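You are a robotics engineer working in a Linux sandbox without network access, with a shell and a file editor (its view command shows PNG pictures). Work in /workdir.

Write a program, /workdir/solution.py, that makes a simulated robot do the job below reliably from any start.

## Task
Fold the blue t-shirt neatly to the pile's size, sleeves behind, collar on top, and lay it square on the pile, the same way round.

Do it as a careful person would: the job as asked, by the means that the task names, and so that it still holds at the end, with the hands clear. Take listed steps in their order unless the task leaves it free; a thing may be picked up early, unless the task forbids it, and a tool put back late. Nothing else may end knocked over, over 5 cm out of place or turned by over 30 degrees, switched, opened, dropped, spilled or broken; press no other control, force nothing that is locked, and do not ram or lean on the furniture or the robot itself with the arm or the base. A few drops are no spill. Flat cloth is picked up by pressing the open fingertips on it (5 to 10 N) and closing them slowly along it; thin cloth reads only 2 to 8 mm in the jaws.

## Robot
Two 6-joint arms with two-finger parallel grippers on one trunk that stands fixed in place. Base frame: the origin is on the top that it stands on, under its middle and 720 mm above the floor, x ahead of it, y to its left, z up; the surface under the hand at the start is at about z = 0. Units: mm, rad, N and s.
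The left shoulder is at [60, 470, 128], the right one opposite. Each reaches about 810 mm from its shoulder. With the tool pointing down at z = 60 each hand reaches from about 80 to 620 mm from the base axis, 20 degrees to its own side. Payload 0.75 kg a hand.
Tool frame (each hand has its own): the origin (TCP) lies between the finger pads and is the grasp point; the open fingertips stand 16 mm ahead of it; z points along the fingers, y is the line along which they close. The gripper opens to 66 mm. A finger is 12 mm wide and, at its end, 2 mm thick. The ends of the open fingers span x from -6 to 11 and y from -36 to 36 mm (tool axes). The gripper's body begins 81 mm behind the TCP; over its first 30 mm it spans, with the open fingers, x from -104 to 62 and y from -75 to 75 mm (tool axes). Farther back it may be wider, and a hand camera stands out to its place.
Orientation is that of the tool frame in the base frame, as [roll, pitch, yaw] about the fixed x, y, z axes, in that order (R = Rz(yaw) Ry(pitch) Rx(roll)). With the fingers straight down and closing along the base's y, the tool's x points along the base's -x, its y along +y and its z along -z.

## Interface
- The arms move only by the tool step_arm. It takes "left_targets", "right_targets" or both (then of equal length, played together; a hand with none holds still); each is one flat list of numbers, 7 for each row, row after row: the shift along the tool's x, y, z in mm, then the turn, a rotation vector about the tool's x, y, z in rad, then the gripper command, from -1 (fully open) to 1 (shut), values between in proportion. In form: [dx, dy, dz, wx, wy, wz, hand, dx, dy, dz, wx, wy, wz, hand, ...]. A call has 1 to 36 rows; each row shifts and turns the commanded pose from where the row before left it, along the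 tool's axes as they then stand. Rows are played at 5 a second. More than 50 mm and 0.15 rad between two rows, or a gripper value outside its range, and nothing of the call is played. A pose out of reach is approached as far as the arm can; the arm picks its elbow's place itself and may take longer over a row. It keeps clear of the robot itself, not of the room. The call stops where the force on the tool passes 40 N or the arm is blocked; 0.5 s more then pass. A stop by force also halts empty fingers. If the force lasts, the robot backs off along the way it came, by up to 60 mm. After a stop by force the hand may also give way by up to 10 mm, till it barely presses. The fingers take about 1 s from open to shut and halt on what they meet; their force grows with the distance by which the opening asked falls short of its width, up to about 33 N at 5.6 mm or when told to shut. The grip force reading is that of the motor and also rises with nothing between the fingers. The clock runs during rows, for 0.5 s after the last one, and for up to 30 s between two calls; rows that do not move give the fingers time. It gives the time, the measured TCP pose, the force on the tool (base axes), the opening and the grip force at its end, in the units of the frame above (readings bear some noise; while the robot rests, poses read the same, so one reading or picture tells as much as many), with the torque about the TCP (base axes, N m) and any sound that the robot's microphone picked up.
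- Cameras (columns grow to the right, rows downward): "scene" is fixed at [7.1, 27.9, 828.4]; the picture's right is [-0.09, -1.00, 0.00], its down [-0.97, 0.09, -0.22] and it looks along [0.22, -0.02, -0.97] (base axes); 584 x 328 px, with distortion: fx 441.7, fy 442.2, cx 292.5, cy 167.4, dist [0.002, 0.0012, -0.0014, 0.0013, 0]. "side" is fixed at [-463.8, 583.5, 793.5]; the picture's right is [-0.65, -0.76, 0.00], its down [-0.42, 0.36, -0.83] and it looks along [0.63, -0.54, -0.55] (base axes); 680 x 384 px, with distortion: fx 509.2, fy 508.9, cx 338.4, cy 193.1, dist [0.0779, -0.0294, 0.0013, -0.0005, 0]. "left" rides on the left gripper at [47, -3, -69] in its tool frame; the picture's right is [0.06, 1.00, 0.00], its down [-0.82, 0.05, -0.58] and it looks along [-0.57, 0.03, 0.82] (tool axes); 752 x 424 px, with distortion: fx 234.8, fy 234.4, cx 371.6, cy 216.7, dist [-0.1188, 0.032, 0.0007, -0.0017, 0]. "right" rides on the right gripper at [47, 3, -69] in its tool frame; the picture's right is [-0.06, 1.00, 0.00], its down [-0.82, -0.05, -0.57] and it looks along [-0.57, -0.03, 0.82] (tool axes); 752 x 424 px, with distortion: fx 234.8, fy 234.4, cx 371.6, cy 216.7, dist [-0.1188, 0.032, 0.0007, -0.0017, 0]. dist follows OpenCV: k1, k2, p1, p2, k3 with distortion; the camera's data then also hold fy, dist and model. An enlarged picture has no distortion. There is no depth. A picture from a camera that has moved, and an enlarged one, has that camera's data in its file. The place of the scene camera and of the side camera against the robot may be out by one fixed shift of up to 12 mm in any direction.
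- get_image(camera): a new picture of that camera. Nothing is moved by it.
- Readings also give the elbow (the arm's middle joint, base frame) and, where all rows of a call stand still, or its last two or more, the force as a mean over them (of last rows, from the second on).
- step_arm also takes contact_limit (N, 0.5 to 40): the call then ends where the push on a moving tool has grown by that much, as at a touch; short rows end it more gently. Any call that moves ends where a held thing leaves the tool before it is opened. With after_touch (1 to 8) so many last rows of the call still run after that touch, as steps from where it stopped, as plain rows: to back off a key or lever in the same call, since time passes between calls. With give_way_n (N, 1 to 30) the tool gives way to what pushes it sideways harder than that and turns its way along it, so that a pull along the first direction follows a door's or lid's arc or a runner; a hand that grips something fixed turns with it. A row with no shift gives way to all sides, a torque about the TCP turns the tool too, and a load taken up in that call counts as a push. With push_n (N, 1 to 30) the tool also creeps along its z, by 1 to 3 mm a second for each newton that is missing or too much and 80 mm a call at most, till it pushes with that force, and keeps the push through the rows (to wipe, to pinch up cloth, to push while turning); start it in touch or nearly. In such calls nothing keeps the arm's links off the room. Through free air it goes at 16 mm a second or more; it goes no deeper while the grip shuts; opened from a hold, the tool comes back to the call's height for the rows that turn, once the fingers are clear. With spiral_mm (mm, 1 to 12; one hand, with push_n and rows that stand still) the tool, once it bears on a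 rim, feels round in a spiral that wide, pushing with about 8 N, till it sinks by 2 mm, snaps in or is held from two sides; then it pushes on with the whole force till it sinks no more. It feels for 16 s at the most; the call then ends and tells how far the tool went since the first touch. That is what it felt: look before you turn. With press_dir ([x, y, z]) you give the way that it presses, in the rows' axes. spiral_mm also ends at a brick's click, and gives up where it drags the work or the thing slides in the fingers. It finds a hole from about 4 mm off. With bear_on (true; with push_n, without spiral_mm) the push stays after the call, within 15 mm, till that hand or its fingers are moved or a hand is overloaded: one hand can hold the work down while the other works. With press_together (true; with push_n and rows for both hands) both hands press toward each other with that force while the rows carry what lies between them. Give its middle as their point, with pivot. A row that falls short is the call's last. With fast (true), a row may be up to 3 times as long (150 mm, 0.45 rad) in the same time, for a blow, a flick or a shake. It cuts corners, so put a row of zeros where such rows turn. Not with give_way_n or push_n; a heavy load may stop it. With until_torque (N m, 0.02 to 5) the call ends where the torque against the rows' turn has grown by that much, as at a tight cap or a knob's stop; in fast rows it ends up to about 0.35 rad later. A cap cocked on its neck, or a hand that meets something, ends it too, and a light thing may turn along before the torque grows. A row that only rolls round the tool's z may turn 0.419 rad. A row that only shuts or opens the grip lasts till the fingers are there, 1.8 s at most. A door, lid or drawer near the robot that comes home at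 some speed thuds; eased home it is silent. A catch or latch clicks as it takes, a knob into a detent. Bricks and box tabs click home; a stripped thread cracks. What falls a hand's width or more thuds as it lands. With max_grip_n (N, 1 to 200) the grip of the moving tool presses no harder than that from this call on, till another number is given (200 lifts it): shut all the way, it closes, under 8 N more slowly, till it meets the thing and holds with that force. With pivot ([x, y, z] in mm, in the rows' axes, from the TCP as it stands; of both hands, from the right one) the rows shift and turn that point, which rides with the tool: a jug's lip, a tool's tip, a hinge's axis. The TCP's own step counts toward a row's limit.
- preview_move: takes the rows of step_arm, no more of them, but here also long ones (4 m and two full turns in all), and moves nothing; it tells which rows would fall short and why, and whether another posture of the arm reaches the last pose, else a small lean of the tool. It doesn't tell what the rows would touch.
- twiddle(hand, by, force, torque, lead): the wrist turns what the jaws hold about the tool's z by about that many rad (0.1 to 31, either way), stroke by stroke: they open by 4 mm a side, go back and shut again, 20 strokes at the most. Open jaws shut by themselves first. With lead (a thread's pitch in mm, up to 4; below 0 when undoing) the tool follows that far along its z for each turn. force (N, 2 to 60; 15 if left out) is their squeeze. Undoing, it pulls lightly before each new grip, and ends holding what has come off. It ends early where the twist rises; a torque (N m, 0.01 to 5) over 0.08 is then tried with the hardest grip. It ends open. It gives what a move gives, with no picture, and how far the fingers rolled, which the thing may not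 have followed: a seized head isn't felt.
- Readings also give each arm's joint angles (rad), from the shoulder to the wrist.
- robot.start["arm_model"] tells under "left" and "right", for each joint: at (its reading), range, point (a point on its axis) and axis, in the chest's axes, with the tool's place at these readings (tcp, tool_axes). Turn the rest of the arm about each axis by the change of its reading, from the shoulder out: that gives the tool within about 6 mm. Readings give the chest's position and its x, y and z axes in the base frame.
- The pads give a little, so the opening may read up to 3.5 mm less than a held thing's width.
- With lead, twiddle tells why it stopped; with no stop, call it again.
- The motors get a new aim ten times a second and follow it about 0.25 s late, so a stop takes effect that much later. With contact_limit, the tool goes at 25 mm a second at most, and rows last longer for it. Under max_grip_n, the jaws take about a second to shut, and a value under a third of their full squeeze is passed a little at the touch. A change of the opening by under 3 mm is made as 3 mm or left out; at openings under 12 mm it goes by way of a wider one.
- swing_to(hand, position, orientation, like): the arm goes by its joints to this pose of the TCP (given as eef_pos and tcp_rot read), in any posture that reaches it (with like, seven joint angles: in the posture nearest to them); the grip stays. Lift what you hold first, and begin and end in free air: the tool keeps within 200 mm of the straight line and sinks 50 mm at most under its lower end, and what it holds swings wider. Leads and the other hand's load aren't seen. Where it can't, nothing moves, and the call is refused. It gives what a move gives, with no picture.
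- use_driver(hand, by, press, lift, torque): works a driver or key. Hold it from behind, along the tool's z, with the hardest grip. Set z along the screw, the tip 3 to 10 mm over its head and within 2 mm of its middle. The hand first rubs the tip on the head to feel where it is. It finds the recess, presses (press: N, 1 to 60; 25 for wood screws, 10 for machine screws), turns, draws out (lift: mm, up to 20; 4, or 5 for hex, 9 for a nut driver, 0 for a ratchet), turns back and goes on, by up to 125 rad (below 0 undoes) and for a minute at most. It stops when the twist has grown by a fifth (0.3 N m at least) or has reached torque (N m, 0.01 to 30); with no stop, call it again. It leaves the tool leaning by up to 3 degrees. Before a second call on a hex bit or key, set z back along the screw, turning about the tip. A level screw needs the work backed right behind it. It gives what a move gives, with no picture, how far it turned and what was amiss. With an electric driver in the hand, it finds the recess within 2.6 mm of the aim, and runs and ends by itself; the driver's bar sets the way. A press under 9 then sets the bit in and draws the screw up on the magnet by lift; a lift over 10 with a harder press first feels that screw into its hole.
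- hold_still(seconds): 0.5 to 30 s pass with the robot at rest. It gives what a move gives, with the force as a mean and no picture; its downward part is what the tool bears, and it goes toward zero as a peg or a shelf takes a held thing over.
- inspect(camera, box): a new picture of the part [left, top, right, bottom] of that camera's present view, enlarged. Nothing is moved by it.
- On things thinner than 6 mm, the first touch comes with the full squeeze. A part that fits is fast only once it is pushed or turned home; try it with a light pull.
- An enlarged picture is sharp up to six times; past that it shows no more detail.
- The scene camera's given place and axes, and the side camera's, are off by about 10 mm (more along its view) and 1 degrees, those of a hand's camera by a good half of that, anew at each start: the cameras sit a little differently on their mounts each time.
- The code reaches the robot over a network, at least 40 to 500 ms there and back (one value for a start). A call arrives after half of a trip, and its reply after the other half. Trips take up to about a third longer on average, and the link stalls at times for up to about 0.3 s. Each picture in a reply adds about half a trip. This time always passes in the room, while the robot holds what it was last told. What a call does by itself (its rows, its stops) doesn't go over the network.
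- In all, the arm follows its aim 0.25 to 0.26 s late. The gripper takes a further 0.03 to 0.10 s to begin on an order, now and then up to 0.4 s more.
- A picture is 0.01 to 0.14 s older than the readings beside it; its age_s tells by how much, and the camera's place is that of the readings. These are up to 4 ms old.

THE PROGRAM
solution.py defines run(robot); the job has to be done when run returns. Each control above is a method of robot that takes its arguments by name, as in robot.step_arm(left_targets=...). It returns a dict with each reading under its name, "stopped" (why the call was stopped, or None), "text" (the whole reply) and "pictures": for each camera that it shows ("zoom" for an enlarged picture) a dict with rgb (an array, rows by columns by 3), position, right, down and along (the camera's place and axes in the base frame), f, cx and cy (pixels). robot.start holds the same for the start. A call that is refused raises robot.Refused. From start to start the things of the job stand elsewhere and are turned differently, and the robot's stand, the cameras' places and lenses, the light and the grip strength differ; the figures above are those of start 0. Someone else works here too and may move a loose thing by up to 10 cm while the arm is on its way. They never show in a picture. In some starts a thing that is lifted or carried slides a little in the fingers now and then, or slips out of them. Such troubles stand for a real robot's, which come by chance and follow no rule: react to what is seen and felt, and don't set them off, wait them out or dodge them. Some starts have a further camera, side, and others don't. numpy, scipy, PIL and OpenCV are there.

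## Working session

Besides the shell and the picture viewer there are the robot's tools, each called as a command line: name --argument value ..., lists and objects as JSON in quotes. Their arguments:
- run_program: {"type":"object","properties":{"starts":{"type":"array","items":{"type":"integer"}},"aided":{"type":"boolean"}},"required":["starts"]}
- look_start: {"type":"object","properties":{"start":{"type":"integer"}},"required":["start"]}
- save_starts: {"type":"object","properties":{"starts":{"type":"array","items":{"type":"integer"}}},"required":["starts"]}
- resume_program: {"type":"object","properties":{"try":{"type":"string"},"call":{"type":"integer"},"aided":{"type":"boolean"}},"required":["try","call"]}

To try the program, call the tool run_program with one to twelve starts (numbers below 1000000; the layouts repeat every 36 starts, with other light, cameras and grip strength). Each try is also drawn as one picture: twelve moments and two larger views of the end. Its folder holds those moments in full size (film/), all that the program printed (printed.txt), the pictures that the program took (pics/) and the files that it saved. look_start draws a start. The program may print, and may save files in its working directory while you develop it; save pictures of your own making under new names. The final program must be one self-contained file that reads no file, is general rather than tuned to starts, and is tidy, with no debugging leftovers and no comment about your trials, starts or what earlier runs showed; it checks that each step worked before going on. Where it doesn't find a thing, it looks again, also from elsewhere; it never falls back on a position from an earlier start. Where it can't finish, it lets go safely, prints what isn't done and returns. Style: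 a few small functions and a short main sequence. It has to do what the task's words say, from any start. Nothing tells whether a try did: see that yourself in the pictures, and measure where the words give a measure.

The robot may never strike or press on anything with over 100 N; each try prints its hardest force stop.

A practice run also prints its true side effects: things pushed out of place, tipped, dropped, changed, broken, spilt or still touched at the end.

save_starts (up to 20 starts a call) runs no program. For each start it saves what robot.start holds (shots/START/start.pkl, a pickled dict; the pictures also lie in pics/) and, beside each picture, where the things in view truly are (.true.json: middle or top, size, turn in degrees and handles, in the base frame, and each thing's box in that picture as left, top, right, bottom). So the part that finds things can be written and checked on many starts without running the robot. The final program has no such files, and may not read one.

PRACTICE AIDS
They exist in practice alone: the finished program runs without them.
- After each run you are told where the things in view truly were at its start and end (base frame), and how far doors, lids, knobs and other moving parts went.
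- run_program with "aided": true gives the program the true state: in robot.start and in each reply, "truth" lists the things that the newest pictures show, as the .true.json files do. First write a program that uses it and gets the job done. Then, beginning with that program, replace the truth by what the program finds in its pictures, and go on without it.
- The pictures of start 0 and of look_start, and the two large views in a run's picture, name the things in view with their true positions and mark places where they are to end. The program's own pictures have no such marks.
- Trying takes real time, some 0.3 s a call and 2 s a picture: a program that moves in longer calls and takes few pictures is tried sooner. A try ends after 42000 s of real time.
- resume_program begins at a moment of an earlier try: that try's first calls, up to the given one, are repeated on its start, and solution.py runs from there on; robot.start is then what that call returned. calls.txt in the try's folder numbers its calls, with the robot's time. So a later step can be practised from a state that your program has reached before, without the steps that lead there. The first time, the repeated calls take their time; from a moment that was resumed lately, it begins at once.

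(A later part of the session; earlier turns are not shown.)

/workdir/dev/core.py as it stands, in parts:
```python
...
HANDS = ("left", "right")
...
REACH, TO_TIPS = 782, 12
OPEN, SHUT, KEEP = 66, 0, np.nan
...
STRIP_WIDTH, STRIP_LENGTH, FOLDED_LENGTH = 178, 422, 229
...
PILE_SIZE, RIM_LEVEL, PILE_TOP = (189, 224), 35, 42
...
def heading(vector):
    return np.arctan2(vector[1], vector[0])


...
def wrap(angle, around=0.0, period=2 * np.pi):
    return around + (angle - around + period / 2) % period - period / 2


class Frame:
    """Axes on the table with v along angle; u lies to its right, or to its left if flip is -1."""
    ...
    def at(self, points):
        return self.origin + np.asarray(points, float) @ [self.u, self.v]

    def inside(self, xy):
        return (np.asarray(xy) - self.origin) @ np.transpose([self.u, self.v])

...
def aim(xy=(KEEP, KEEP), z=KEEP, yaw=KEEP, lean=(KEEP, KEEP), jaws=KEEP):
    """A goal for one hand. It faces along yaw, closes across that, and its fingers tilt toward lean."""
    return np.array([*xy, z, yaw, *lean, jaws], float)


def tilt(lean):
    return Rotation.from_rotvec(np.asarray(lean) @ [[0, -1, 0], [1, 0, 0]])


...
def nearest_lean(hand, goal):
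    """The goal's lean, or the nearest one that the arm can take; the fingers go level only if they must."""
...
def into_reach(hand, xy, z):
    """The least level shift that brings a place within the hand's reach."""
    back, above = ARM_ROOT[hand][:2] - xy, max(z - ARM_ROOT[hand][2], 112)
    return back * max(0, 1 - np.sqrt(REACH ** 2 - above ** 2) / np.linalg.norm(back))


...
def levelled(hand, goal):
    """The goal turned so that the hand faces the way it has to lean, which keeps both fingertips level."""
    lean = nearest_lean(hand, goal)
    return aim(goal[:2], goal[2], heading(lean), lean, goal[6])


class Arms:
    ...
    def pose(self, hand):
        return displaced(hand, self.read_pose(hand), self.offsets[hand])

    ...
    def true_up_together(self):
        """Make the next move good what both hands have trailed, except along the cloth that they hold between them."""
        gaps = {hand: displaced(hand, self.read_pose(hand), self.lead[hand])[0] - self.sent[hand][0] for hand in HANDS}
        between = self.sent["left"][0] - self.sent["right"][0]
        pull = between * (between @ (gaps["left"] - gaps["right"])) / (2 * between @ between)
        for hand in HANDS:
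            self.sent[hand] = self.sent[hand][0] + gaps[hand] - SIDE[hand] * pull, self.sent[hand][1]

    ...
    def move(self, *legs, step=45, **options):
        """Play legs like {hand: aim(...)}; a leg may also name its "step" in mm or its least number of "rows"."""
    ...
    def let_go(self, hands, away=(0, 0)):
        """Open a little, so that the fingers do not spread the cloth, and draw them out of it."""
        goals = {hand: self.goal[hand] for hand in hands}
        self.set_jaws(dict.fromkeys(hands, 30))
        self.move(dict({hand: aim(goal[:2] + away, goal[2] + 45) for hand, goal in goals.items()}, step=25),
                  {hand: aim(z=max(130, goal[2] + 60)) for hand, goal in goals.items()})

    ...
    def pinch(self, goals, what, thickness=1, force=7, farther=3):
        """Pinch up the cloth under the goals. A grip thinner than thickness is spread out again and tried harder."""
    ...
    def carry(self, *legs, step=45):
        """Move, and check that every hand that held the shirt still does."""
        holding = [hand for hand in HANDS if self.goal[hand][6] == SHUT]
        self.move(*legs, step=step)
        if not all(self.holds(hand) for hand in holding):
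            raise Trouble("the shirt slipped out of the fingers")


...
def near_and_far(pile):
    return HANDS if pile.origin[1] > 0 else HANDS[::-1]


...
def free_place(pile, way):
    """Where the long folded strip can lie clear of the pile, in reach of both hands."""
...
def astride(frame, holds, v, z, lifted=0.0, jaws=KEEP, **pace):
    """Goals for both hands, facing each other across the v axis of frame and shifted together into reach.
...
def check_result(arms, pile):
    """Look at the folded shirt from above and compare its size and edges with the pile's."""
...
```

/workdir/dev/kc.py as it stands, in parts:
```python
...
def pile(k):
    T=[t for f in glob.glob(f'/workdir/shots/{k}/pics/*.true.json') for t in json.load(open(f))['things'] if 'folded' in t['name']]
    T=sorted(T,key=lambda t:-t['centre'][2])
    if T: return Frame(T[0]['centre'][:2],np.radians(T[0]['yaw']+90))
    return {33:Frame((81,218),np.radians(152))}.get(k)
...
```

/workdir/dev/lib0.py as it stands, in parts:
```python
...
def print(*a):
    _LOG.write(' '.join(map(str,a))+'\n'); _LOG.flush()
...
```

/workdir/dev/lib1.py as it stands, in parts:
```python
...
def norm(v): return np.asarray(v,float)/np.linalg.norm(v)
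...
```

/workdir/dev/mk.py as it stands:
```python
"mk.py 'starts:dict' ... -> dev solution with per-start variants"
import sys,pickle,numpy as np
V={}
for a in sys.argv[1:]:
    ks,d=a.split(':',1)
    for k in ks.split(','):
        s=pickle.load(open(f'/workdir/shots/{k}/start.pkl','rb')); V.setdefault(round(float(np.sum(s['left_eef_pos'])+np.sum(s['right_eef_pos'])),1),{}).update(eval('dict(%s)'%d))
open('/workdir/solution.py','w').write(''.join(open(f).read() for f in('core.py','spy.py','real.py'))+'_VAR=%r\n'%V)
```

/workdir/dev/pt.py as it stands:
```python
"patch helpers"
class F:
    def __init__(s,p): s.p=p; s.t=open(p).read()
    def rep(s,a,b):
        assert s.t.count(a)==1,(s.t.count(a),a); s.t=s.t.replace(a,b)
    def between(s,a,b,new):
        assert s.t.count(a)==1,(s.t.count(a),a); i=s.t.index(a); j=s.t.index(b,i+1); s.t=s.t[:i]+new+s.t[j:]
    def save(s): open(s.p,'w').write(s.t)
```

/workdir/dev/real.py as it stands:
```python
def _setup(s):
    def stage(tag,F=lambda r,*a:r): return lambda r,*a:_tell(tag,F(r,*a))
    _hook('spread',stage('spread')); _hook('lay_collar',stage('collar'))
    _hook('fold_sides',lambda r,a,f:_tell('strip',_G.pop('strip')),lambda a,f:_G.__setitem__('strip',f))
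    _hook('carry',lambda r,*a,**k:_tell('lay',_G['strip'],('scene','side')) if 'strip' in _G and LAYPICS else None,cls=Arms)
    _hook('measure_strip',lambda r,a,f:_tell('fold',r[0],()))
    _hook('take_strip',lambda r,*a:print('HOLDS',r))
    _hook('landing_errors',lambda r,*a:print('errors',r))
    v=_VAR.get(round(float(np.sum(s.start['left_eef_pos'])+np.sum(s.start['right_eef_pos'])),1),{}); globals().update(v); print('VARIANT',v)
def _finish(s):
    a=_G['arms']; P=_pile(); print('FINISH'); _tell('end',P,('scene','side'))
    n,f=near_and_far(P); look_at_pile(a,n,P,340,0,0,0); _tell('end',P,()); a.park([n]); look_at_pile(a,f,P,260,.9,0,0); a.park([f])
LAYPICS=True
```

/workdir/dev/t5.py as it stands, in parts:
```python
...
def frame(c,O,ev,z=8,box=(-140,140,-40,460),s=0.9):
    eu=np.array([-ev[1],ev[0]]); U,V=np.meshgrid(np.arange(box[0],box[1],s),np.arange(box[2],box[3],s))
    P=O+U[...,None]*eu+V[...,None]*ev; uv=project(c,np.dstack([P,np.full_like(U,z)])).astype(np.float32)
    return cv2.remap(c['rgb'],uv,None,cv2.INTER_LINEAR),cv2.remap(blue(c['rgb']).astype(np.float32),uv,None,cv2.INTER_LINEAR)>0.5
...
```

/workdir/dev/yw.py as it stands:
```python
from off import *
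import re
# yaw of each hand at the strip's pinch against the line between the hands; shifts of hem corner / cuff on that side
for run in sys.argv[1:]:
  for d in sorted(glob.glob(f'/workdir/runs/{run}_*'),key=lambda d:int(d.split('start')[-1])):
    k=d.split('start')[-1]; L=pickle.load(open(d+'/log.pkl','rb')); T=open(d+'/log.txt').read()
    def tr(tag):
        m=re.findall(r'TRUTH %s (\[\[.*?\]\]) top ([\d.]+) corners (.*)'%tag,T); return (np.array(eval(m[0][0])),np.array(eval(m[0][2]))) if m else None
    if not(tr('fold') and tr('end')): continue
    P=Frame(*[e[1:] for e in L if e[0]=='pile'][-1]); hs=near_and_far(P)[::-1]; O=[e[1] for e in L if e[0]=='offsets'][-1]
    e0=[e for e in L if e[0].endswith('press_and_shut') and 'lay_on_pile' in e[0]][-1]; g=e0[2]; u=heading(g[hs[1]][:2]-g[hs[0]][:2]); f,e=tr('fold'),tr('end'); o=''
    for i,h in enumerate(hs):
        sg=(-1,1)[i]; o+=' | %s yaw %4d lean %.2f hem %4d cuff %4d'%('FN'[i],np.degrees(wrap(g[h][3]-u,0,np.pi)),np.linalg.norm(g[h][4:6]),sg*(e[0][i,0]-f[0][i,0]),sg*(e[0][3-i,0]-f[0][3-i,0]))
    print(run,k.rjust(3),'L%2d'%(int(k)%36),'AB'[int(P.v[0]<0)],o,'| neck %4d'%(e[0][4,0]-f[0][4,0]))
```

```bash
cd /workdir/dev; cat > nl.py <<'E'
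import sys; a=sys.argv; sys.argv=['x','core.py','99']
src=open('kc.py').read().split('for k in (map')[0]; exec(src)
for k in range(36):
    P=pile(k); way=-np.sign(P.v[0]); S=free_place(P,way); near,far=near_and_far(P); o=''
    for dv in(0,):
      fold=Frame(S.at((0,228+dv)),S.angle+np.pi)
      for l in(.31,.4,.5,.6,.7,.8,.9):
        g=astride(fold,{far:((-42,0),.89),near:((42,0),l)},0,15); q=[]
        for h in(near,far):
            v=levelled(h,g[h]); q+=[np.degrees(wrap(v[3]-g[h][3])),np.linalg.norm(v[4:6])]
        o+=' %3d/%.2f'%tuple(q[:2])
    if abs(int(o.split('/')[0]))>2 or abs(q[2])>2: print(k,'AB'[int(way>0)],fold.origin.round(),o,'far %d %.2f'%tuple(q[2:]))
E
python3 nl.py
```

```text
0 A [307. 155.]    3/0.32   0/0.40   0/0.50   0/0.60   0/0.70   0/0.80   0/0.90 far 0 0.89
5 B [ 289. -138.]  -14/0.37 -11/0.42  -5/0.52  -2/0.60   0/0.70   0/0.80   0/0.90 far 0 0.89
9 B [ 289. -128.]  -10/0.33  -3/0.41  -1/0.50   0/0.60   0/0.70   0/0.80   0/0.90 far 0 0.89
18 B [ 289. -143.]  -20/0.37 -12/0.44  -8/0.51  -4/0.61  -2/0.70   0/0.80   0/0.90 far 0 0.89
26 B [ 289. -133.]  -12/0.36  -6/0.44  -3/0.50   0/0.60   0/0.70   0/0.80   0/0.90 far 0 0.89
32 B [ 289. -143.]  -20/0.37 -12/0.44  -8/0.51  -4/0.61  -2/0.70   0/0.80   0/0.90 far 0 0.89
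34 A [314. 180.]   13/0.43   8/0.45   0/0.51   0/0.60   0/0.70   0/0.80   0/0.90 far 0 0.89
```

```bash
cd /workdir/dev; cat > /tmp/p.py <<'E'
from pt import F
f=F('core.py')
f.between('def astride(','def check_result(','''def astride(frame, holds, v, z, lifted=0.0, jaws=KEEP, **pace):
    """Goals for both hands, facing each other across the v axis of frame and shifted together into reach.
    holds has the u of each hand's fingertips and its lean; the second hand leans more if it has to make room.
    As the strip is lifted (0 to 1), both lean farther inward, which keeps its sides from swinging open."""
    goals, least = {}, 0
    for hand, (u, lean) in holds.items():
        inward = -np.sign(u) * frame.u
        goals[hand] = aim(frame.at((u, v)), z, heading(inward), inward * max(lean + 0.2 * lifted, least), jaws)
        taken = nearest_lean(hand, goals[hand])
        goals[hand][:3] += tilt(taken).apply((0, 0, TO_TIPS))
        least = 1.2 - taken @ inward
    shift = sum(into_reach(hand, goal[:2], goal[2]) for hand, goal in goals.items())
    for goal in goals.values():
        goal[:2] += shift
    return dict(goals, **pace)


def take_strip(arms, fold, width, near, far):
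    """Pinch the strip where each side lies under it. The hand from the pile's side leans as little as lets it face
    squarely across. Gives the holds as they have come out, drawn a little apart."""
    half = np.clip(42 + 0.6 * (width - STRIP_WIDTH), 39, 52)
    for lean in (0.31, 0.4, 0.5, 0.6, 0.7):
        holds = {far: (-half, 0.89), near: (half, lean)}
        goals = astride(fold, holds, 0, 32, jaws=62)
        if abs(wrap(levelled(near, goals[near])[3] - goals[near][3])) < 0.08:
            break
    arms.move(astride(fold, holds, 0, 190), astride(fold, holds, 0, 70))
    arms.pinch(goals, "the strip", thickness=4.2, force=9, farther=-7)
    for hand, (u, lean) in holds.items():
        position, rotation = arms.pose(hand)
        holds[hand] = fold.inside((position + rotation.apply((0, 0, TO_TIPS)))[:2])[0] + 3 * np.sign(u), lean
    return holds


def lay_on_pile(arms, fold, width, pile):
    """Lift the strip across its middle, so that it hangs doubled, and lay it down from the collar on."""
    holds = take_strip(arms, fold, width, *near_and_far(pile))
    first, last = fold.at((0, 110 if pile.v[0] > 0 else 0)), pile.at((0, 154))
    high, turn = PILE_TOP + FOLDED_LENGTH + 14, wrap(pile.angle - fold.angle)
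    arms.carry(astride(fold, holds, 10, 82, step=25),
               *[astride(Frame(first + (last - first) * share, fold.angle + turn * share), holds, 0, high, share)
                 for share in np.linspace(0, 1, 5)], step=30)
    for v, z, lifted in ((152, 221, 1), (139, 208, 1), (80, 176, 1), (-20, 81, 0.6), (-77, 37, 0), (-94, 26, 0)):
        arms.true_up_together()
        arms.carry(astride(pile, holds, v, PILE_TOP + z, lifted, rows=3), step=25)
    arms.let_go(HANDS, away=-pile.v * 15)


''')
f.save()
E
PYTHONPATH=. python3 /tmp/p.py; python3 kc.py core.py 0,5,9,18,26,32,34,29,33,21; awk 'length>120' core.py; cp core.py core_v11.py; python3 mk.py;  python3 fake.py 5 2>&1 | tail -1; grep "CRASH\|Not done\|WARN\|HOLDS" /tmp/log.txt | cut -c1-250
```

```text
 0 A n 86 | pitch 0.91 roll -0.23  0.52 d 0.06 yaw d 0.17 r 180 far 596 lean 0.46 0.52 | pitch 0.26 roll -1.03  0.15 d 0.24 yaw d 0.05 r 195 far 596 lean 1.04 1.13 | miss 0
 5 B n 96 | pitch 0.92 roll -0.98  0.80 d 0.31 yaw d 0.50 r  43 far 596 lean 0.80 0.91 | pitch 0.38 roll -1.08  0.94 d 0.26 yaw d 0.08 r 194 far 596 lean 0.91 1.07 | miss 0
 9 B n 91 | pitch 0.74 roll -0.64  0.56 d 0.15 yaw d 0.20 r  99 far 596 lean 0.65 0.71 | pitch 0.28 roll -0.33  0.98 d 0.30 yaw d 0.08 r 194 far 573 lean 0.94 1.10 | miss 0
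18 B n 85 | pitch 0.42 roll -0.87  0.83 d 0.28 yaw d 0.19 r 101 far 595 lean 0.85 0.91 | pitch 0.81 roll  0.23  1.12 d 0.08 yaw d 0.08 r 194 far 595 lean 1.03 1.10 | miss 0
26 B n 90 | pitch 0.87 roll -0.85  0.67 d 0.15 yaw d 0.18 r  84 far 595 lean 0.76 0.81 | pitch 0.28 roll -0.33  0.98 d 0.29 yaw d 0.08 r 194 far 573 lean 0.95 1.10 | miss 0
32 B n 91 | pitch 0.80 roll -0.99  0.81 d 0.34 yaw d 0.33 r  57 far 595 lean 0.85 0.91 | pitch 0.26 roll -0.79  0.98 d 0.31 yaw d 0.09 r 194 far 567 lean 0.98 1.11 | miss 0
34 A n 84 | pitch 0.70 roll -0.41  0.72 d 0.09 yaw d 0.18 r 151 far 596 lean 0.65 0.71 | pitch 0.27 roll -1.01  0.61 d 0.21 yaw d 0.06 r 195 far 596 lean 0.95 1.11 | miss 0
29 B n 87 | pitch 0.79 roll -0.43  0.48 d 0.11 yaw d 0.21 r  91 far 596 lean 0.46 0.52 | pitch 0.26 roll  0.06  1.07 d 0.35 yaw d 0.07 r 196 far 596 lean 1.04 1.11 | miss 0
33 B n 97 | pitch 0.88 roll -0.47  0.45 d 0.16 yaw d 0.31 r  62 far 596 lean 0.47 0.52 | pitch 0.46 roll -0.99  0.97 d 0.25 yaw d 0.08 r 196 far 595 lean 0.78 1.01 | miss 0
21 A n 86 | pitch 0.76 roll -0.24  0.43 d 0.08 yaw d 0.17 r 156 far 595 lean 0.48 0.52 | pitch 0.16 roll -1.10 -0.01 d 0.32 yaw d 0.06 r 198 far 596 lean 1.04 1.40 | miss 39
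  cv2.fillPoly(self.clear, [np.int32(tip + finger * (side, 1))], 0)
HOLDS {'right': (np.float64(-60.25397083069711), 0.89), 'left': (np.float64(60.27681268083687), 0.6)}
Not done: the shirt does not lie within 25 mm of the pile's size and edges
WARN take.home_in/polel:-37 take.pinch/polel:-42 take.pinch.press_and_shut/polel:-42 spread/polel:-36 lay_collar/baser:-11 lay_on_pile/basel:-65 lay_on_pile/poler:-19
```

```bash
cd /workdir/dev; cat > /tmp/p.py <<'E'
from pt import F
f=F('core.py')
f.rep('for lean in (0.31, 0.4, 0.5, 0.6, 0.7):','for lean in (0.31, 0.37, 0.43, 0.49, 0.55):')
f.rep('goals[near][3])) < 0.08:','goals[near][3])) < 0.1:')
f.save()
E
PYTHONPATH=. python3 /tmp/p.py; python3 kc.py core.py 0,5,9,18,26,32,34,4,10,20,30;  cp core.py core_v11.py; python3 mk.py
```

```text
 0 A n 86 | pitch 0.91 roll -0.23  0.52 d 0.06 yaw d 0.17 r 180 far 596 lean 0.46 0.52 | pitch 0.26 roll -1.03  0.15 d 0.24 yaw d 0.05 r 195 far 596 lean 1.04 1.13 | miss 0
 5 B n 97 | pitch 0.98 roll -0.88  0.62 d 0.15 yaw d 0.24 r  44 far 596 lean 0.70 0.79 | pitch 0.38 roll -1.08  0.94 d 0.26 yaw d 0.08 r 194 far 596 lean 0.91 1.07 | miss 0
 9 B n 90 | pitch 0.74 roll -0.62  0.55 d 0.15 yaw d 0.19 r 100 far 596 lean 0.64 0.70 | pitch 0.28 roll -0.33  0.98 d 0.30 yaw d 0.08 r 194 far 573 lean 0.94 1.10 | miss 0
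18 B n 85 | pitch 0.54 roll -0.61  0.63 d 0.15 yaw d 0.18 r 123 far 596 lean 0.70 0.76 | pitch 0.81 roll  0.23  1.12 d 0.08 yaw d 0.08 r 194 far 595 lean 1.03 1.10 | miss 0
26 B n 91 | pitch 0.86 roll -0.78  0.61 d 0.13 yaw d 0.18 r  90 far 596 lean 0.71 0.76 | pitch 0.28 roll -0.33  0.98 d 0.29 yaw d 0.08 r 194 far 573 lean 0.95 1.10 | miss 0
32 B n 91 | pitch 0.78 roll -0.75  0.61 d 0.20 yaw d 0.25 r  78 far 596 lean 0.69 0.76 | pitch 0.26 roll -0.79  0.98 d 0.31 yaw d 0.09 r 194 far 567 lean 0.98 1.11 | miss 0
34 A n 85 | pitch 0.72 roll -0.34  0.64 d 0.07 yaw d 0.18 r 162 far 596 lean 0.58 0.64 | pitch 0.27 roll -1.01  0.61 d 0.21 yaw d 0.06 r 195 far 596 lean 0.95 1.11 | miss 0
 4 B n 89 | pitch 0.82 roll -0.36  0.48 d 0.09 yaw d 0.18 r 110 far 596 lean 0.47 0.52 | pitch 0.28 roll -0.21  0.98 d 0.27 yaw d 0.09 r 195 far 583 lean 0.97 1.11 | miss 0
10 B n 89 | pitch 0.95 roll -0.49  0.48 d 0.09 yaw d 0.16 r  51 far 596 lean 0.46 0.52 | pitch 0.34 roll -0.16  1.01 d 0.20 yaw d 0.07 r 196 far 596 lean 1.04 1.12 | miss 0
20 B n 88 | pitch 0.89 roll -0.42  0.48 d 0.14 yaw d 0.29 r  67 far 596 lean 0.46 0.52 | pitch 0.33 roll  0.23  1.02 d 0.27 yaw d 0.07 r 196 far 596 lean 1.05 1.10 | miss 0
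30 B n 95 | pitch 1.04 roll -0.56  0.46 d 0.07 yaw d 0.17 r  89 far 596 lean 0.46 0.52 | pitch 0.33 roll -0.89  0.98 d 0.23 yaw d 0.06 r 195 far 595 lean 1.08 1.31 | miss 0
```

```bash
cd /workdir; ls; ls runs | tail -5; wc dev/core.py; cmp dev/core.py dev/core_v11.py && echo same
```

```text
dev
pics
runs
shots
solution.py
start0
view
034_start141
034_start149
034_start154
034_start178
034_start216
  820  5627 42583 dev/core.py
same
```

```bash
cd /workdir; cat dev/core.py | head -420
```

```text
"""Fold the crumpled blue t-shirt and lay it on the pile.

The shirt is lifted by its cuffs and spread, taken again at the hem and at a shoulder, laid down
to and fro so that both sides and sleeves fold behind, picked up across its middle and laid doubled
on the pile. Lengths are in mm and angles in rad, in the base frame unless a Frame is named.
"""
from collections import namedtuple
from contextlib import suppress

import cv2
import numpy as np
from scipy.ndimage import binary_dilation, binary_erosion, binary_fill_holes
from scipy.spatial.transform import Rotation

HANDS = ("left", "right")
SIDE = {"left": 1, "right": -1}
ARM_ROOT = {hand: np.array([60.0, 470 * SIDE[hand], 128]) for hand in HANDS}
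REACH, TO_TIPS = 782, 12
OPEN, SHUT, KEEP = 66, 0, np.nan

# The spread shirt: u across from its middle, v from the collar down to the hem.
HALF_SHIRT = [(0, 8), (30, 6), (53, 0), (140, 43), (247, 100), (199, 180), (157, 171), (157, 422)]
SHIRT = HALF_SHIRT + [(-u, v) for u, v in HALF_SHIRT[::-1]]
STRIP_WIDTH, STRIP_LENGTH, FOLDED_LENGTH = 178, 422, 229

# The crumpled shirt from above: u runs from the cuff at one end to the cuff at the other.
HEAP = [(238, 22), (208, 51), (195, 46), (148, 56), (112, 73), (85, 61), (61, 70), (38, 52), (37, 13),
        (25, 5), (5, 4), (-6, -18), (8, -29), (11, -38), (-7, -83), (17, -107), (44, -97), (61, -103),
        (133, -69), (161, -84), (189, -60), (196, -46), (249, -22)]

# A place to pinch: its point on an outline, the way that the hand faces there, the hand's lean and opening,
# the part of the outline (middle, half size) by which it is found, and how far (mm, rad) it may be from a guess.
Grip = namedtuple("Grip", "name outline point facing lean jaws spot size doubt z")
CUFFS = (Grip("the first cuff", HEAP, (8, -14), (1, 0), 0.3, 50, (8, -14), (90, 100), (110, 0.15), 18),
         Grip("the second cuff", HEAP, (230, -10), (-1, 0), 0.3, 44, (230, -10), (90, 100), (110, 0.15), 8))
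HEM = Grip("the hem", SHIRT, (96, 401), (0, -1), 0.25, 60, (130, 415), (85, 60), (75, 0.6), 5)
SHOULDER = Grip("the shoulder", SHIRT, (96, 36), (0, 1), 0.2, 46, (62, 8), (80, 50), (36, 0.2), 6)

# The rim of the pile's top (u, v from its middle toward the collar, z); its print is a hole in the outline.
HALF_RIM = [(0, 95, 30), (19, 96, 31), (37, 100, 32), (52, 104, 31), (64, 94, 33), (79, 89, 33), (90, 82, 33),
            (89, 44, 37), (87, 0, 39), (85, -55, 38), (83, -92, 36), (77, -104, 33), (54, -108, 33), (0, -112, 32)]
RIM = np.array(HALF_RIM + [(-u, v, z) for u, v, z in HALF_RIM[-2::-1]], float)
HALF_PILE = [corner[:2] for corner in HALF_RIM] + [(0, -69), (21, -60), (30, -39), (21, -18), (0, -9)]
PILE = HALF_PILE + [(-u, v) for u, v in HALF_PILE[::-1]]
PILE_SIZE, RIM_LEVEL, PILE_TOP = (189, 224), 35, 42

# Views of the pile for the hand beside it and for the other: distance, slant outward and sideways, turn of the hand.
NEAR_VIEWS = [(340, 0, 0, 0), (200, 0, 0.2, -1.8), (200, -0.15, 0, 0), (200, 0, -0.25, 1.8), (340, 0, -0.2, 1.8)]
FAR_VIEWS = [(340, 0.65, -0.3, -1.8), (340, 0.9, 0, 0), (200, 0.9, -0.3, 0), (200, 0.65, 0, 1.5), (340, 0.6, 0, 1.8)]

# By how much each joint and two tilts of the tool are usually misread.
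USUAL_OFFSETS = np.radians([0.9, 0.25, 0.3, 2.3, 2.3, 2.5, 0.5, 0.5])


class Trouble(Exception):
    """A step has not worked and the job cannot go on."""


# ---------------------------------------------------------------- geometry

def unit(angle):
    return np.array([np.cos(angle), np.sin(angle)])


def heading(vector):
    return np.arctan2(vector[1], vector[0])


def left_of(vector):
    return np.array([-vector[1], vector[0]])


def wrap(angle, around=0.0, period=2 * np.pi):
    return around + (angle - around + period / 2) % period - period / 2


class Frame:
    """Axes on the table with v along angle; u lies to its right, or to its left if flip is -1."""

    def __init__(self, origin, angle, flip=1):
        self.origin, self.angle, self.flip = np.array(origin, float), angle, flip
        self.v = unit(angle)
        self.u = -flip * left_of(self.v)

    def at(self, points):
        return self.origin + np.asarray(points, float) @ [self.u, self.v]

    def inside(self, xy):
        return (np.asarray(xy) - self.origin) @ np.transpose([self.u, self.v])

    def pinned(self, point, xy, turn=0.0):
        """This frame turned and shifted so that its own point comes to lie at xy."""
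        angle = self.angle + turn
        return Frame(xy - Frame((0, 0), angle, self.flip).at(point), angle, self.flip)


# ---------------------------------------------------------------- arms

def aim(xy=(KEEP, KEEP), z=KEEP, yaw=KEEP, lean=(KEEP, KEEP), jaws=KEEP):
    """A goal for one hand. It faces along yaw, closes across that, and its fingers tilt toward lean."""
    return np.array([*xy, z, yaw, *lean, jaws], float)


def tilt(lean):
    return Rotation.from_rotvec(np.asarray(lean) @ [[0, -1, 0], [1, 0, 0]])


def orientation(lean, yaw):
    return tilt(lean) * Rotation.from_euler("yz", [np.pi, yaw])


def posture(hand, wrists):
    """For each place of the wrist: the upper arm's angle from upright and the forearm's direction."""
    arm = wrists - ARM_ROOT[hand]
    length, level = np.linalg.norm(arm, axis=1), np.linalg.norm(arm[:, :2], axis=1)
    slope, bend = np.arctan2(level, arm[:, 2]), np.arccos(np.minimum(length / 606, 1))
    return slope - bend, np.c_[arm[:, :2] * (np.sin(slope + bend) / level)[:, None], np.cos(slope + bend)]


def joints(hand, position, rotation):
    """Points and axes of the arm's six joints at a tool pose, and of two tilts of the tool itself."""
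    root, (tool_x, tool_y, fingers) = ARM_ROOT[hand], rotation.apply(np.eye(3))
    wrist, tips = position - 200 * fingers, position + 16 * fingers
    forearm = posture(hand, wrist[None])[1][0]
    across = (*left_of(unit(heading(wrist - root))), 0)
    axes = np.array([(0, 0, 1), across, across, forearm, np.cross(forearm, fingers), fingers, tool_x, tool_y])
    points = np.array([root, root, wrist - 300 * forearm, wrist, wrist, wrist, tips, tips])
    return points, axes / np.linalg.norm(axes, axis=1)[:, None]


def joint_angles(hand, position, rotation):
    """The angles of the joints that carry weight, in the order of joints()."""
    fingers = rotation.apply([0, 0, 1])
    wrist = position - 200 * fingers
    (upper_arm,), (forearm,) = posture(hand, wrist[None])
    elbow, pitch = np.arccos(forearm[2]) - upper_arm, np.arccos(forearm @ fingers)
    return np.array([heading(wrist - ARM_ROOT[hand]), upper_arm, elbow, 0, pitch, 0, 0, 0])


def trailing(angles):
    """How far each joint trails its command, going back and forth; the shoulder's way back is against the load."""
    reach = np.sin(angles[1]) + np.sin(angles[1] + angles[2])
    return np.radians([[-0.1, -0.1 - 0.42 * reach ** 2, -0.7, 0, -0.4, 0, 0, 0], [0.1, 0.5, 0.3, 0, 0.2, 0, 0, 0]])


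def displaced(hand, pose, offsets):
    """The tool pose that results when the joints are turned by small offsets."""
    (position, rotation), (points, axes) = pose, joints(hand, *pose)
    turns = axes * offsets[:, None]
    return position + np.cross(turns, position - points).sum(0), Rotation.from_rotvec(turns.sum(0)) * rotation


def from_pole(points):
    """The distance from the axis of the camera pole, which leans back between the arms."""
    return np.hypot(points[..., 0] + np.interp(points[..., 2], [55, 425], [0, 117]), points[..., 1])


def strain(hand, goal, leans):
    """How far each lean is from what the arm can do at a goal without meeting its own stand.
    A straight wrist, at which the arm may stall, counts a little too."""
    root = ARM_ROOT[hand]
    wrist, body, bulge = (goal[:3] + tilt(leans).apply((*ahead * unit(goal[3]), up))
                          for ahead, up in ((0, 200), (24, 69), (37, 56)))
    (upper_arm, forearm), fingers = posture(hand, wrist), (goal[:3] - wrist) / 200
    straightness = (forearm * fingers).sum(1)
    excess = [np.linalg.norm(wrist - root, axis=1) - 594,
              300 * (upper_arm - 1.39),
              200 * (np.cos(2.08) - straightness),
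              10 * (0.27 + fingers[:, 2] - forearm[:, 2] * straightness),
              45 - ((wrist - root)[:, :2] * (1, -SIDE[hand])).max(1),
              175 - np.linalg.norm(bulge - (*root[:2], 61), axis=1),
              124 - from_pole(body),
              86 - from_pole(wrist - forearm * np.arange(0, 200, 40)[:, None, None]).min(0)]
    return np.maximum(excess, 0).sum(0)


def nearest_lean(hand, goal):
    """The goal's lean, or the nearest one that the arm can take; the fingers go level only if they must."""
    lean = goal[4:6]
    if strain(hand, goal, lean[None])[0] > 0:
        for spacing in (0.1, 0.01):
            leans = lean + spacing * np.mgrid[-16:17, -16:17].reshape(2, -1).T
            change, flat = np.linalg.norm(leans - goal[4:6], axis=1), np.linalg.norm(leans, axis=1) - 1.3
            lean = leans[np.argmin(strain(hand, goal, leans) + change + 4 * np.maximum(flat, 0))]
    return lean


def into_reach(hand, xy, z):
    """The least level shift that brings a place within the hand's reach."""
    back, above = ARM_ROOT[hand][:2] - xy, max(z - ARM_ROOT[hand][2], 112)
    return back * max(0, 1 - np.sqrt(REACH ** 2 - above ** 2) / np.linalg.norm(back))


def tool_pose(hand, goal):
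    return goal[:3], orientation(nearest_lean(hand, goal), goal[3])


def levelled(hand, goal):
    """The goal turned so that the hand faces the way it has to lean, which keeps both fingertips level."""
    lean = nearest_lean(hand, goal)
    return aim(goal[:2], goal[2], heading(lean), lean, goal[6])


class Arms:
    """Moves the hands through goals. Readings and commands differ from the real poses by the joints' offsets."""

    def __init__(self, robot):
        self.robot, self.readings = robot, robot.start
        self.goal, self.sent, self.angles, self.lead = {}, {}, {}, {}
        self.offsets, self.mounts = {hand: np.zeros(8) for hand in HANDS}, {hand: [] for hand in HANDS}
        for hand in HANDS:
            self.take_measured(hand, self.opening(hand))

    def read_pose(self, hand):
        return np.array(self.readings[hand + "_eef_pos"]), Rotation.from_euler("xyz", self.readings[hand + "_tcp_rot"])

    def pose(self, hand):
        return displaced(hand, self.read_pose(hand), self.offsets[hand])

    def opening(self, hand):
        return self.readings[hand + "_gripper_width"]

    def holds(self, hand):
        return 1 < self.opening(hand) < 15

    def take_measured(self, hand, jaws):
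        self.sent[hand], (position, rotation) = self.read_pose(hand), self.pose(hand)
        self.angles[hand], self.lead[hand] = joint_angles(hand, position, rotation), np.zeros(8)
        fingers = rotation.apply([0, 0, 1])
        lean = unit(heading(fingers)) * np.arccos(np.clip(-fingers[2], -1, 1))
        yaw = heading((tilt(lean).inv() * rotation).apply([-1, 0, 0]))
        self.goal[hand] = aim(position[:2], position[2], wrap(yaw, heading(position - ARM_ROOT[hand])), lean, jaws)

    def command(self, hand, goal):
        """The pose to send for a goal: it allows for the offsets and leads each joint the way that it moves."""
        pose = tool_pose(hand, goal)
        angles = joint_angles(hand, *pose)
        self.lead[hand] = np.clip(self.lead[hand] + 4 * wrap(angles - self.angles[hand]), *trailing(angles))
        self.angles[hand] = angles
        return displaced(hand, pose, self.lead[hand] - self.offsets[hand])

    def true_up(self, hand):
        """Make the next move good what the hand has sagged; in height alone if the cloth may be pulling at it."""
        position, rotation = displaced(hand, self.read_pose(hand), self.lead[hand])
        if self.goal[hand][6] == SHUT:
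            position[:2], rotation = self.sent[hand][0][:2], self.sent[hand][1]
        self.sent[hand] = position, rotation

    def true_up_together(self):
        """Make the next move good what both hands have trailed, except along the cloth that they hold between them."""
        gaps = {hand: displaced(hand, self.read_pose(hand), self.lead[hand])[0] - self.sent[hand][0] for hand in HANDS}
        between = self.sent["left"][0] - self.sent["right"][0]
        pull = between * (between @ (gaps["left"] - gaps["right"])) / (2 * between @ between)
        for hand in HANDS:
            self.sent[hand] = self.sent[hand][0] + gaps[hand] - SIDE[hand] * pull, self.sent[hand][1]

    def plan(self, leg, hands, step):
        """Rows that lead the hands to the goals of one leg, each with the pose where it ends."""
        start = dict(self.goal)
        for hand in set(hands) & set(leg):
            goal = self.goal[hand] = np.where(np.isnan(leg[hand]), start[hand], leg[hand])
            goal[:2] += into_reach(hand, goal[:2], goal[2])
            goal[3] = wrap(goal[3], heading(goal[:2] - ARM_ROOT[hand][:2]))
        ways = {hand: self.goal[hand] - start[hand] for hand in hands}
        count = max(max(np.linalg.norm(way[:3]) / leg.get("step", step), np.linalg.norm(way[3:6]) / 0.13)
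                    for way in ways.values())
        for share in np.linspace(0, 1, max(int(np.ceil(count)), leg.get("rows", 1)) + 1)[1:]:
            poses = {hand: self.command(hand, start[hand] + ways[hand] * share) for hand in hands}
            steps = {hand: (position - self.sent[hand][0], (self.sent[hand][1].inv() * rotation).as_rotvec())
                     for hand, (position, rotation) in poses.items()}
            parts = 1 + int(max(max(np.linalg.norm(shift) / 49.5, np.linalg.norm(turn) / 0.149)
                                for shift, turn in steps.values()))
            for _ in range(parts):
                row = {}
                for hand, (shift, turn) in steps.items():
                    position, rotation = self.sent[hand]
                    row[hand] = [*rotation.inv().apply(shift / parts), *turn / parts,
                                 np.clip(1 - self.goal[hand][6] / 33, -1, 1)]
                    self.sent[hand] = position + shift / parts, rotation * Rotation.from_rotvec(turn / parts)
                yield row, dict(self.sent)

    def move(self, *legs, step=45, **options):
        """Play legs like {hand: aim(...)}; a leg may also name its "step" in mm or its least number of "rows"."""
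        hands = [hand for hand in HANDS if any(hand in leg for leg in legs)]
        rows = [row for leg in legs for row in self.plan(leg, hands, step)]
        for first in range(0, len(rows), 36):
            batch = rows[first:first + 36]
            targets = {hand + "_targets": [float(x) for row, _ in batch for x in row[hand]] for hand in hands}
            self.readings = self.robot.step_arm(**targets, **options)
            short = max(np.linalg.norm(self.read_pose(hand)[0] - batch[-1][1][hand][0]) for hand in hands) > 55
            if self.readings["stopped"] or short:
                for hand in hands:
                    self.take_measured(hand, self.goal[hand][6])
                raise Trouble(self.readings["stopped"] or "an arm fell short of its goal")
        for hand in hands:
            self.true_up(hand)

    def set_jaws(self, openings, **options):
        """Move the fingers in a row of their own, which lasts till they are there."""
        still = {hand: aim() for hand in openings}
        self.move(still, {hand: aim(jaws=jaws) for hand, jaws in openings.items()}, **options)

    def rise(self, hands, z):
        low = [hand for hand in hands if self.goal[hand][2] < z]
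        if low:
            self.move({hand: aim(z=z) for hand in low})

    def park(self, hands=HANDS):
        self.rise(hands, 170)
        self.move({hand: aim((215, 370 * SIDE[hand]), 320, -SIDE[hand] * np.pi / 2, (0, -0.22 * SIDE[hand]), OPEN)
                   for hand in hands})

    def let_go(self, hands, away=(0, 0)):
        """Open a little, so that the fingers do not spread the cloth, and draw them out of it."""
        goals = {hand: self.goal[hand] for hand in hands}
        self.set_jaws(dict.fromkeys(hands, 30))
        self.move(dict({hand: aim(goal[:2] + away, goal[2] + 45) for hand, goal in goals.items()}, step=25),
                  {hand: aim(z=max(130, goal[2] + 60)) for hand, goal in goals.items()})

    def put_down(self):
        holding = [hand for hand in HANDS if self.goal[hand][6] == SHUT]
        if holding:
            with suppress(Trouble):
                self.move({hand: aim(z=min(self.goal[hand][2], 90)) for hand in holding}, step=30)
            self.let_go(holding)

    def press_and_shut(self, hands, force):
        """Press the open fingertips down and shut them, a second time if the squeeze has stayed weak."""
        down = np.mean([self.pose(hand)[1].inv().apply([0, 0, -1]) for hand in hands], 0)
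        self.move(dict({hand: aim() for hand in hands}, rows=7), {hand: aim(jaws=SHUT) for hand in hands},
                  push_n=force, press_dir=(down / np.linalg.norm(down)).tolist(), max_grip_n=25)
        for hand in hands:
            self.goal[hand][2] = self.pose(hand)[0][2]
        weak = [hand for hand in hands if self.readings[hand + "_grip_force"] < 15]
        if weak:
            self.set_jaws(dict.fromkeys(weak, SHUT), max_grip_n=18)

    def pinch(self, goals, what, thickness=1, force=7, farther=3):
        """Pinch up the cloth under the goals. A grip thinner than thickness is spread out again and tried harder."""
        goals = {hand: levelled(hand, goal) for hand, goal in goals.items()}
        for attempt in range(4):
            self.move(dict(goals, rows=3), step=25)
            self.move({hand: aim(goal[:2] + unit(goal[3]) * farther * attempt) for hand, goal in goals.items()},
                      {hand: aim(z=23) for hand in goals}, step=10)
            self.press_and_shut(goals, force + 2 * attempt)
            goals = {hand: goal for hand, goal in goals.items()
                     if not self.holds(hand) or (self.opening(hand) < thickness and attempt < 2)}
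            if not goals:
                return
            self.set_jaws({hand: goal[6] for hand, goal in goals.items()})
        raise Trouble("the fingers got no hold of " + what)

    def carry(self, *legs, step=45):
        """Move, and check that every hand that held the shirt still does."""
        holding = [hand for hand in HANDS if self.goal[hand][6] == SHUT]
        self.move(*legs, step=step)
        if not all(self.holds(hand) for hand in holding):
            raise Trouble("the shirt slipped out of the fingers")


# ---------------------------------------------------------------- seeing

def project(camera, points):
    rays = np.asarray(points, float) - camera["position"]
    depth = np.maximum(rays @ camera["along"], 1e-3)
    x, y = rays @ camera["right"] / depth, rays @ camera["down"] / depth
    k1, k2, p1, p2 = camera["dist"][:4]
    r2 = np.minimum(x * x + y * y, 9)
    gain = 1 + k1 * r2 + k2 * r2 * r2
    return np.stack([camera["f"] * (x * gain + 2 * p1 * x * y + p2 * (r2 + 2 * x * x)) + camera["cx"],
                     camera["fy"] * (y * gain + p1 * (r2 + 2 * y * y) + 2 * p2 * x * y) + camera["cy"]], -1)


def blue(view):
    """+1 on the shirt and -1 off it, with the table as the measure of grey. Glare goes with what it blends into."""
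    r, g, b = np.log(view.rgb + 12).transpose(2, 0, 1)
    b, g, white = b - r, g - r, view.rgb.min(2)
    glare = white > 0.8 * np.percentile(white, 99.9)
    table = (np.abs(b + 0.12) < 0.24) & (np.abs(g - 0.42 * b) < 0.08) & (white > 50) & ~glare
    if table.any():
        b, g = b - np.percentile(b[table], 35), g - np.percentile(g[table], 35)
    shirt = binary_erosion((b > 0.33) & (g > 0.12) & (b > g), iterations=2)
    other = ~binary_fill_holes(binary_dilation(glare | ((b > 0.22) & (g > 0.06) & (b > g))))
    return np.where(cv2.watershed(np.uint8(view.rgb), np.int32(shirt + 2 * other)) == 1, 1, -1)


def pale(view):
    """Up to +1 where it is lighter and greener than round about, like the pile's top, and down to -1."""
    rgb = cv2.blur(view.rgb, (3, 3))
    light = np.log((rgb.min(2) + 20) / (265 - rgb.min(2))) + rgb @ np.float32([-1, 2, -1]) / 50
    around = np.ones([int(56 * view.camera["f"] / (view.camera["position"][2] - view.z)) | 1] * 2)
    high = cv2.dilate(np.where(view.clear, light, -9), around)
    low = cv2.erode(np.where(view.clear, light, 9), around)
    return np.clip(2 * (2 * light - high - low) / (np.abs(high - low) + 0.5), -1, 1)


def fingertips(pose, opening):
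    return pose[0] + pose[1].apply([(6, side * opening / 2, 16) for side in (-1, 1)])


def mount_error(camera, pose, opening):
    """How far a hand's camera sits from its given place, judged by where it sees the dark fingertips; [] if unclear."""
    tips = fingertips(pose, opening)
    grey, expected, offsets = np.log(camera["rgb"].mean(2, dtype=np.float32) + 20), project(camera, tips), []
    for side, tip in zip((-1, 1), expected):
        wedge = np.ones((61, 61), np.float32)
        cv2.fillPoly(wedge, [np.array([(0, 0), (60, 30), (60, 70), (18, 70), (-4, 16)]) * (side, 1) + (30, 20)], 0)
        around = cv2.getRectSubPix(grey, (121, 121), (tip[0], tip[1] + 10))
        _, score, _, at = cv2.minMaxLoc(cv2.matchTemplate(around, wedge, cv2.TM_CCOEFF_NORMED))
        if score < 0.72:
            return []
        offsets += [at[0] - 30, at[1] - 30]
    slopes = [(project(camera, tips - axis) - expected).ravel() for axis in pose[1].apply(np.eye(3))]
    return [np.linalg.lstsq(np.transpose(slopes), offsets, rcond=None)[0]]


class View:
    """A new picture, read on a level plane: +1 on the colour sought, -1 off it, 0 where it does not tell."""

    def __init__(self, arms, name, colour, z):
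```

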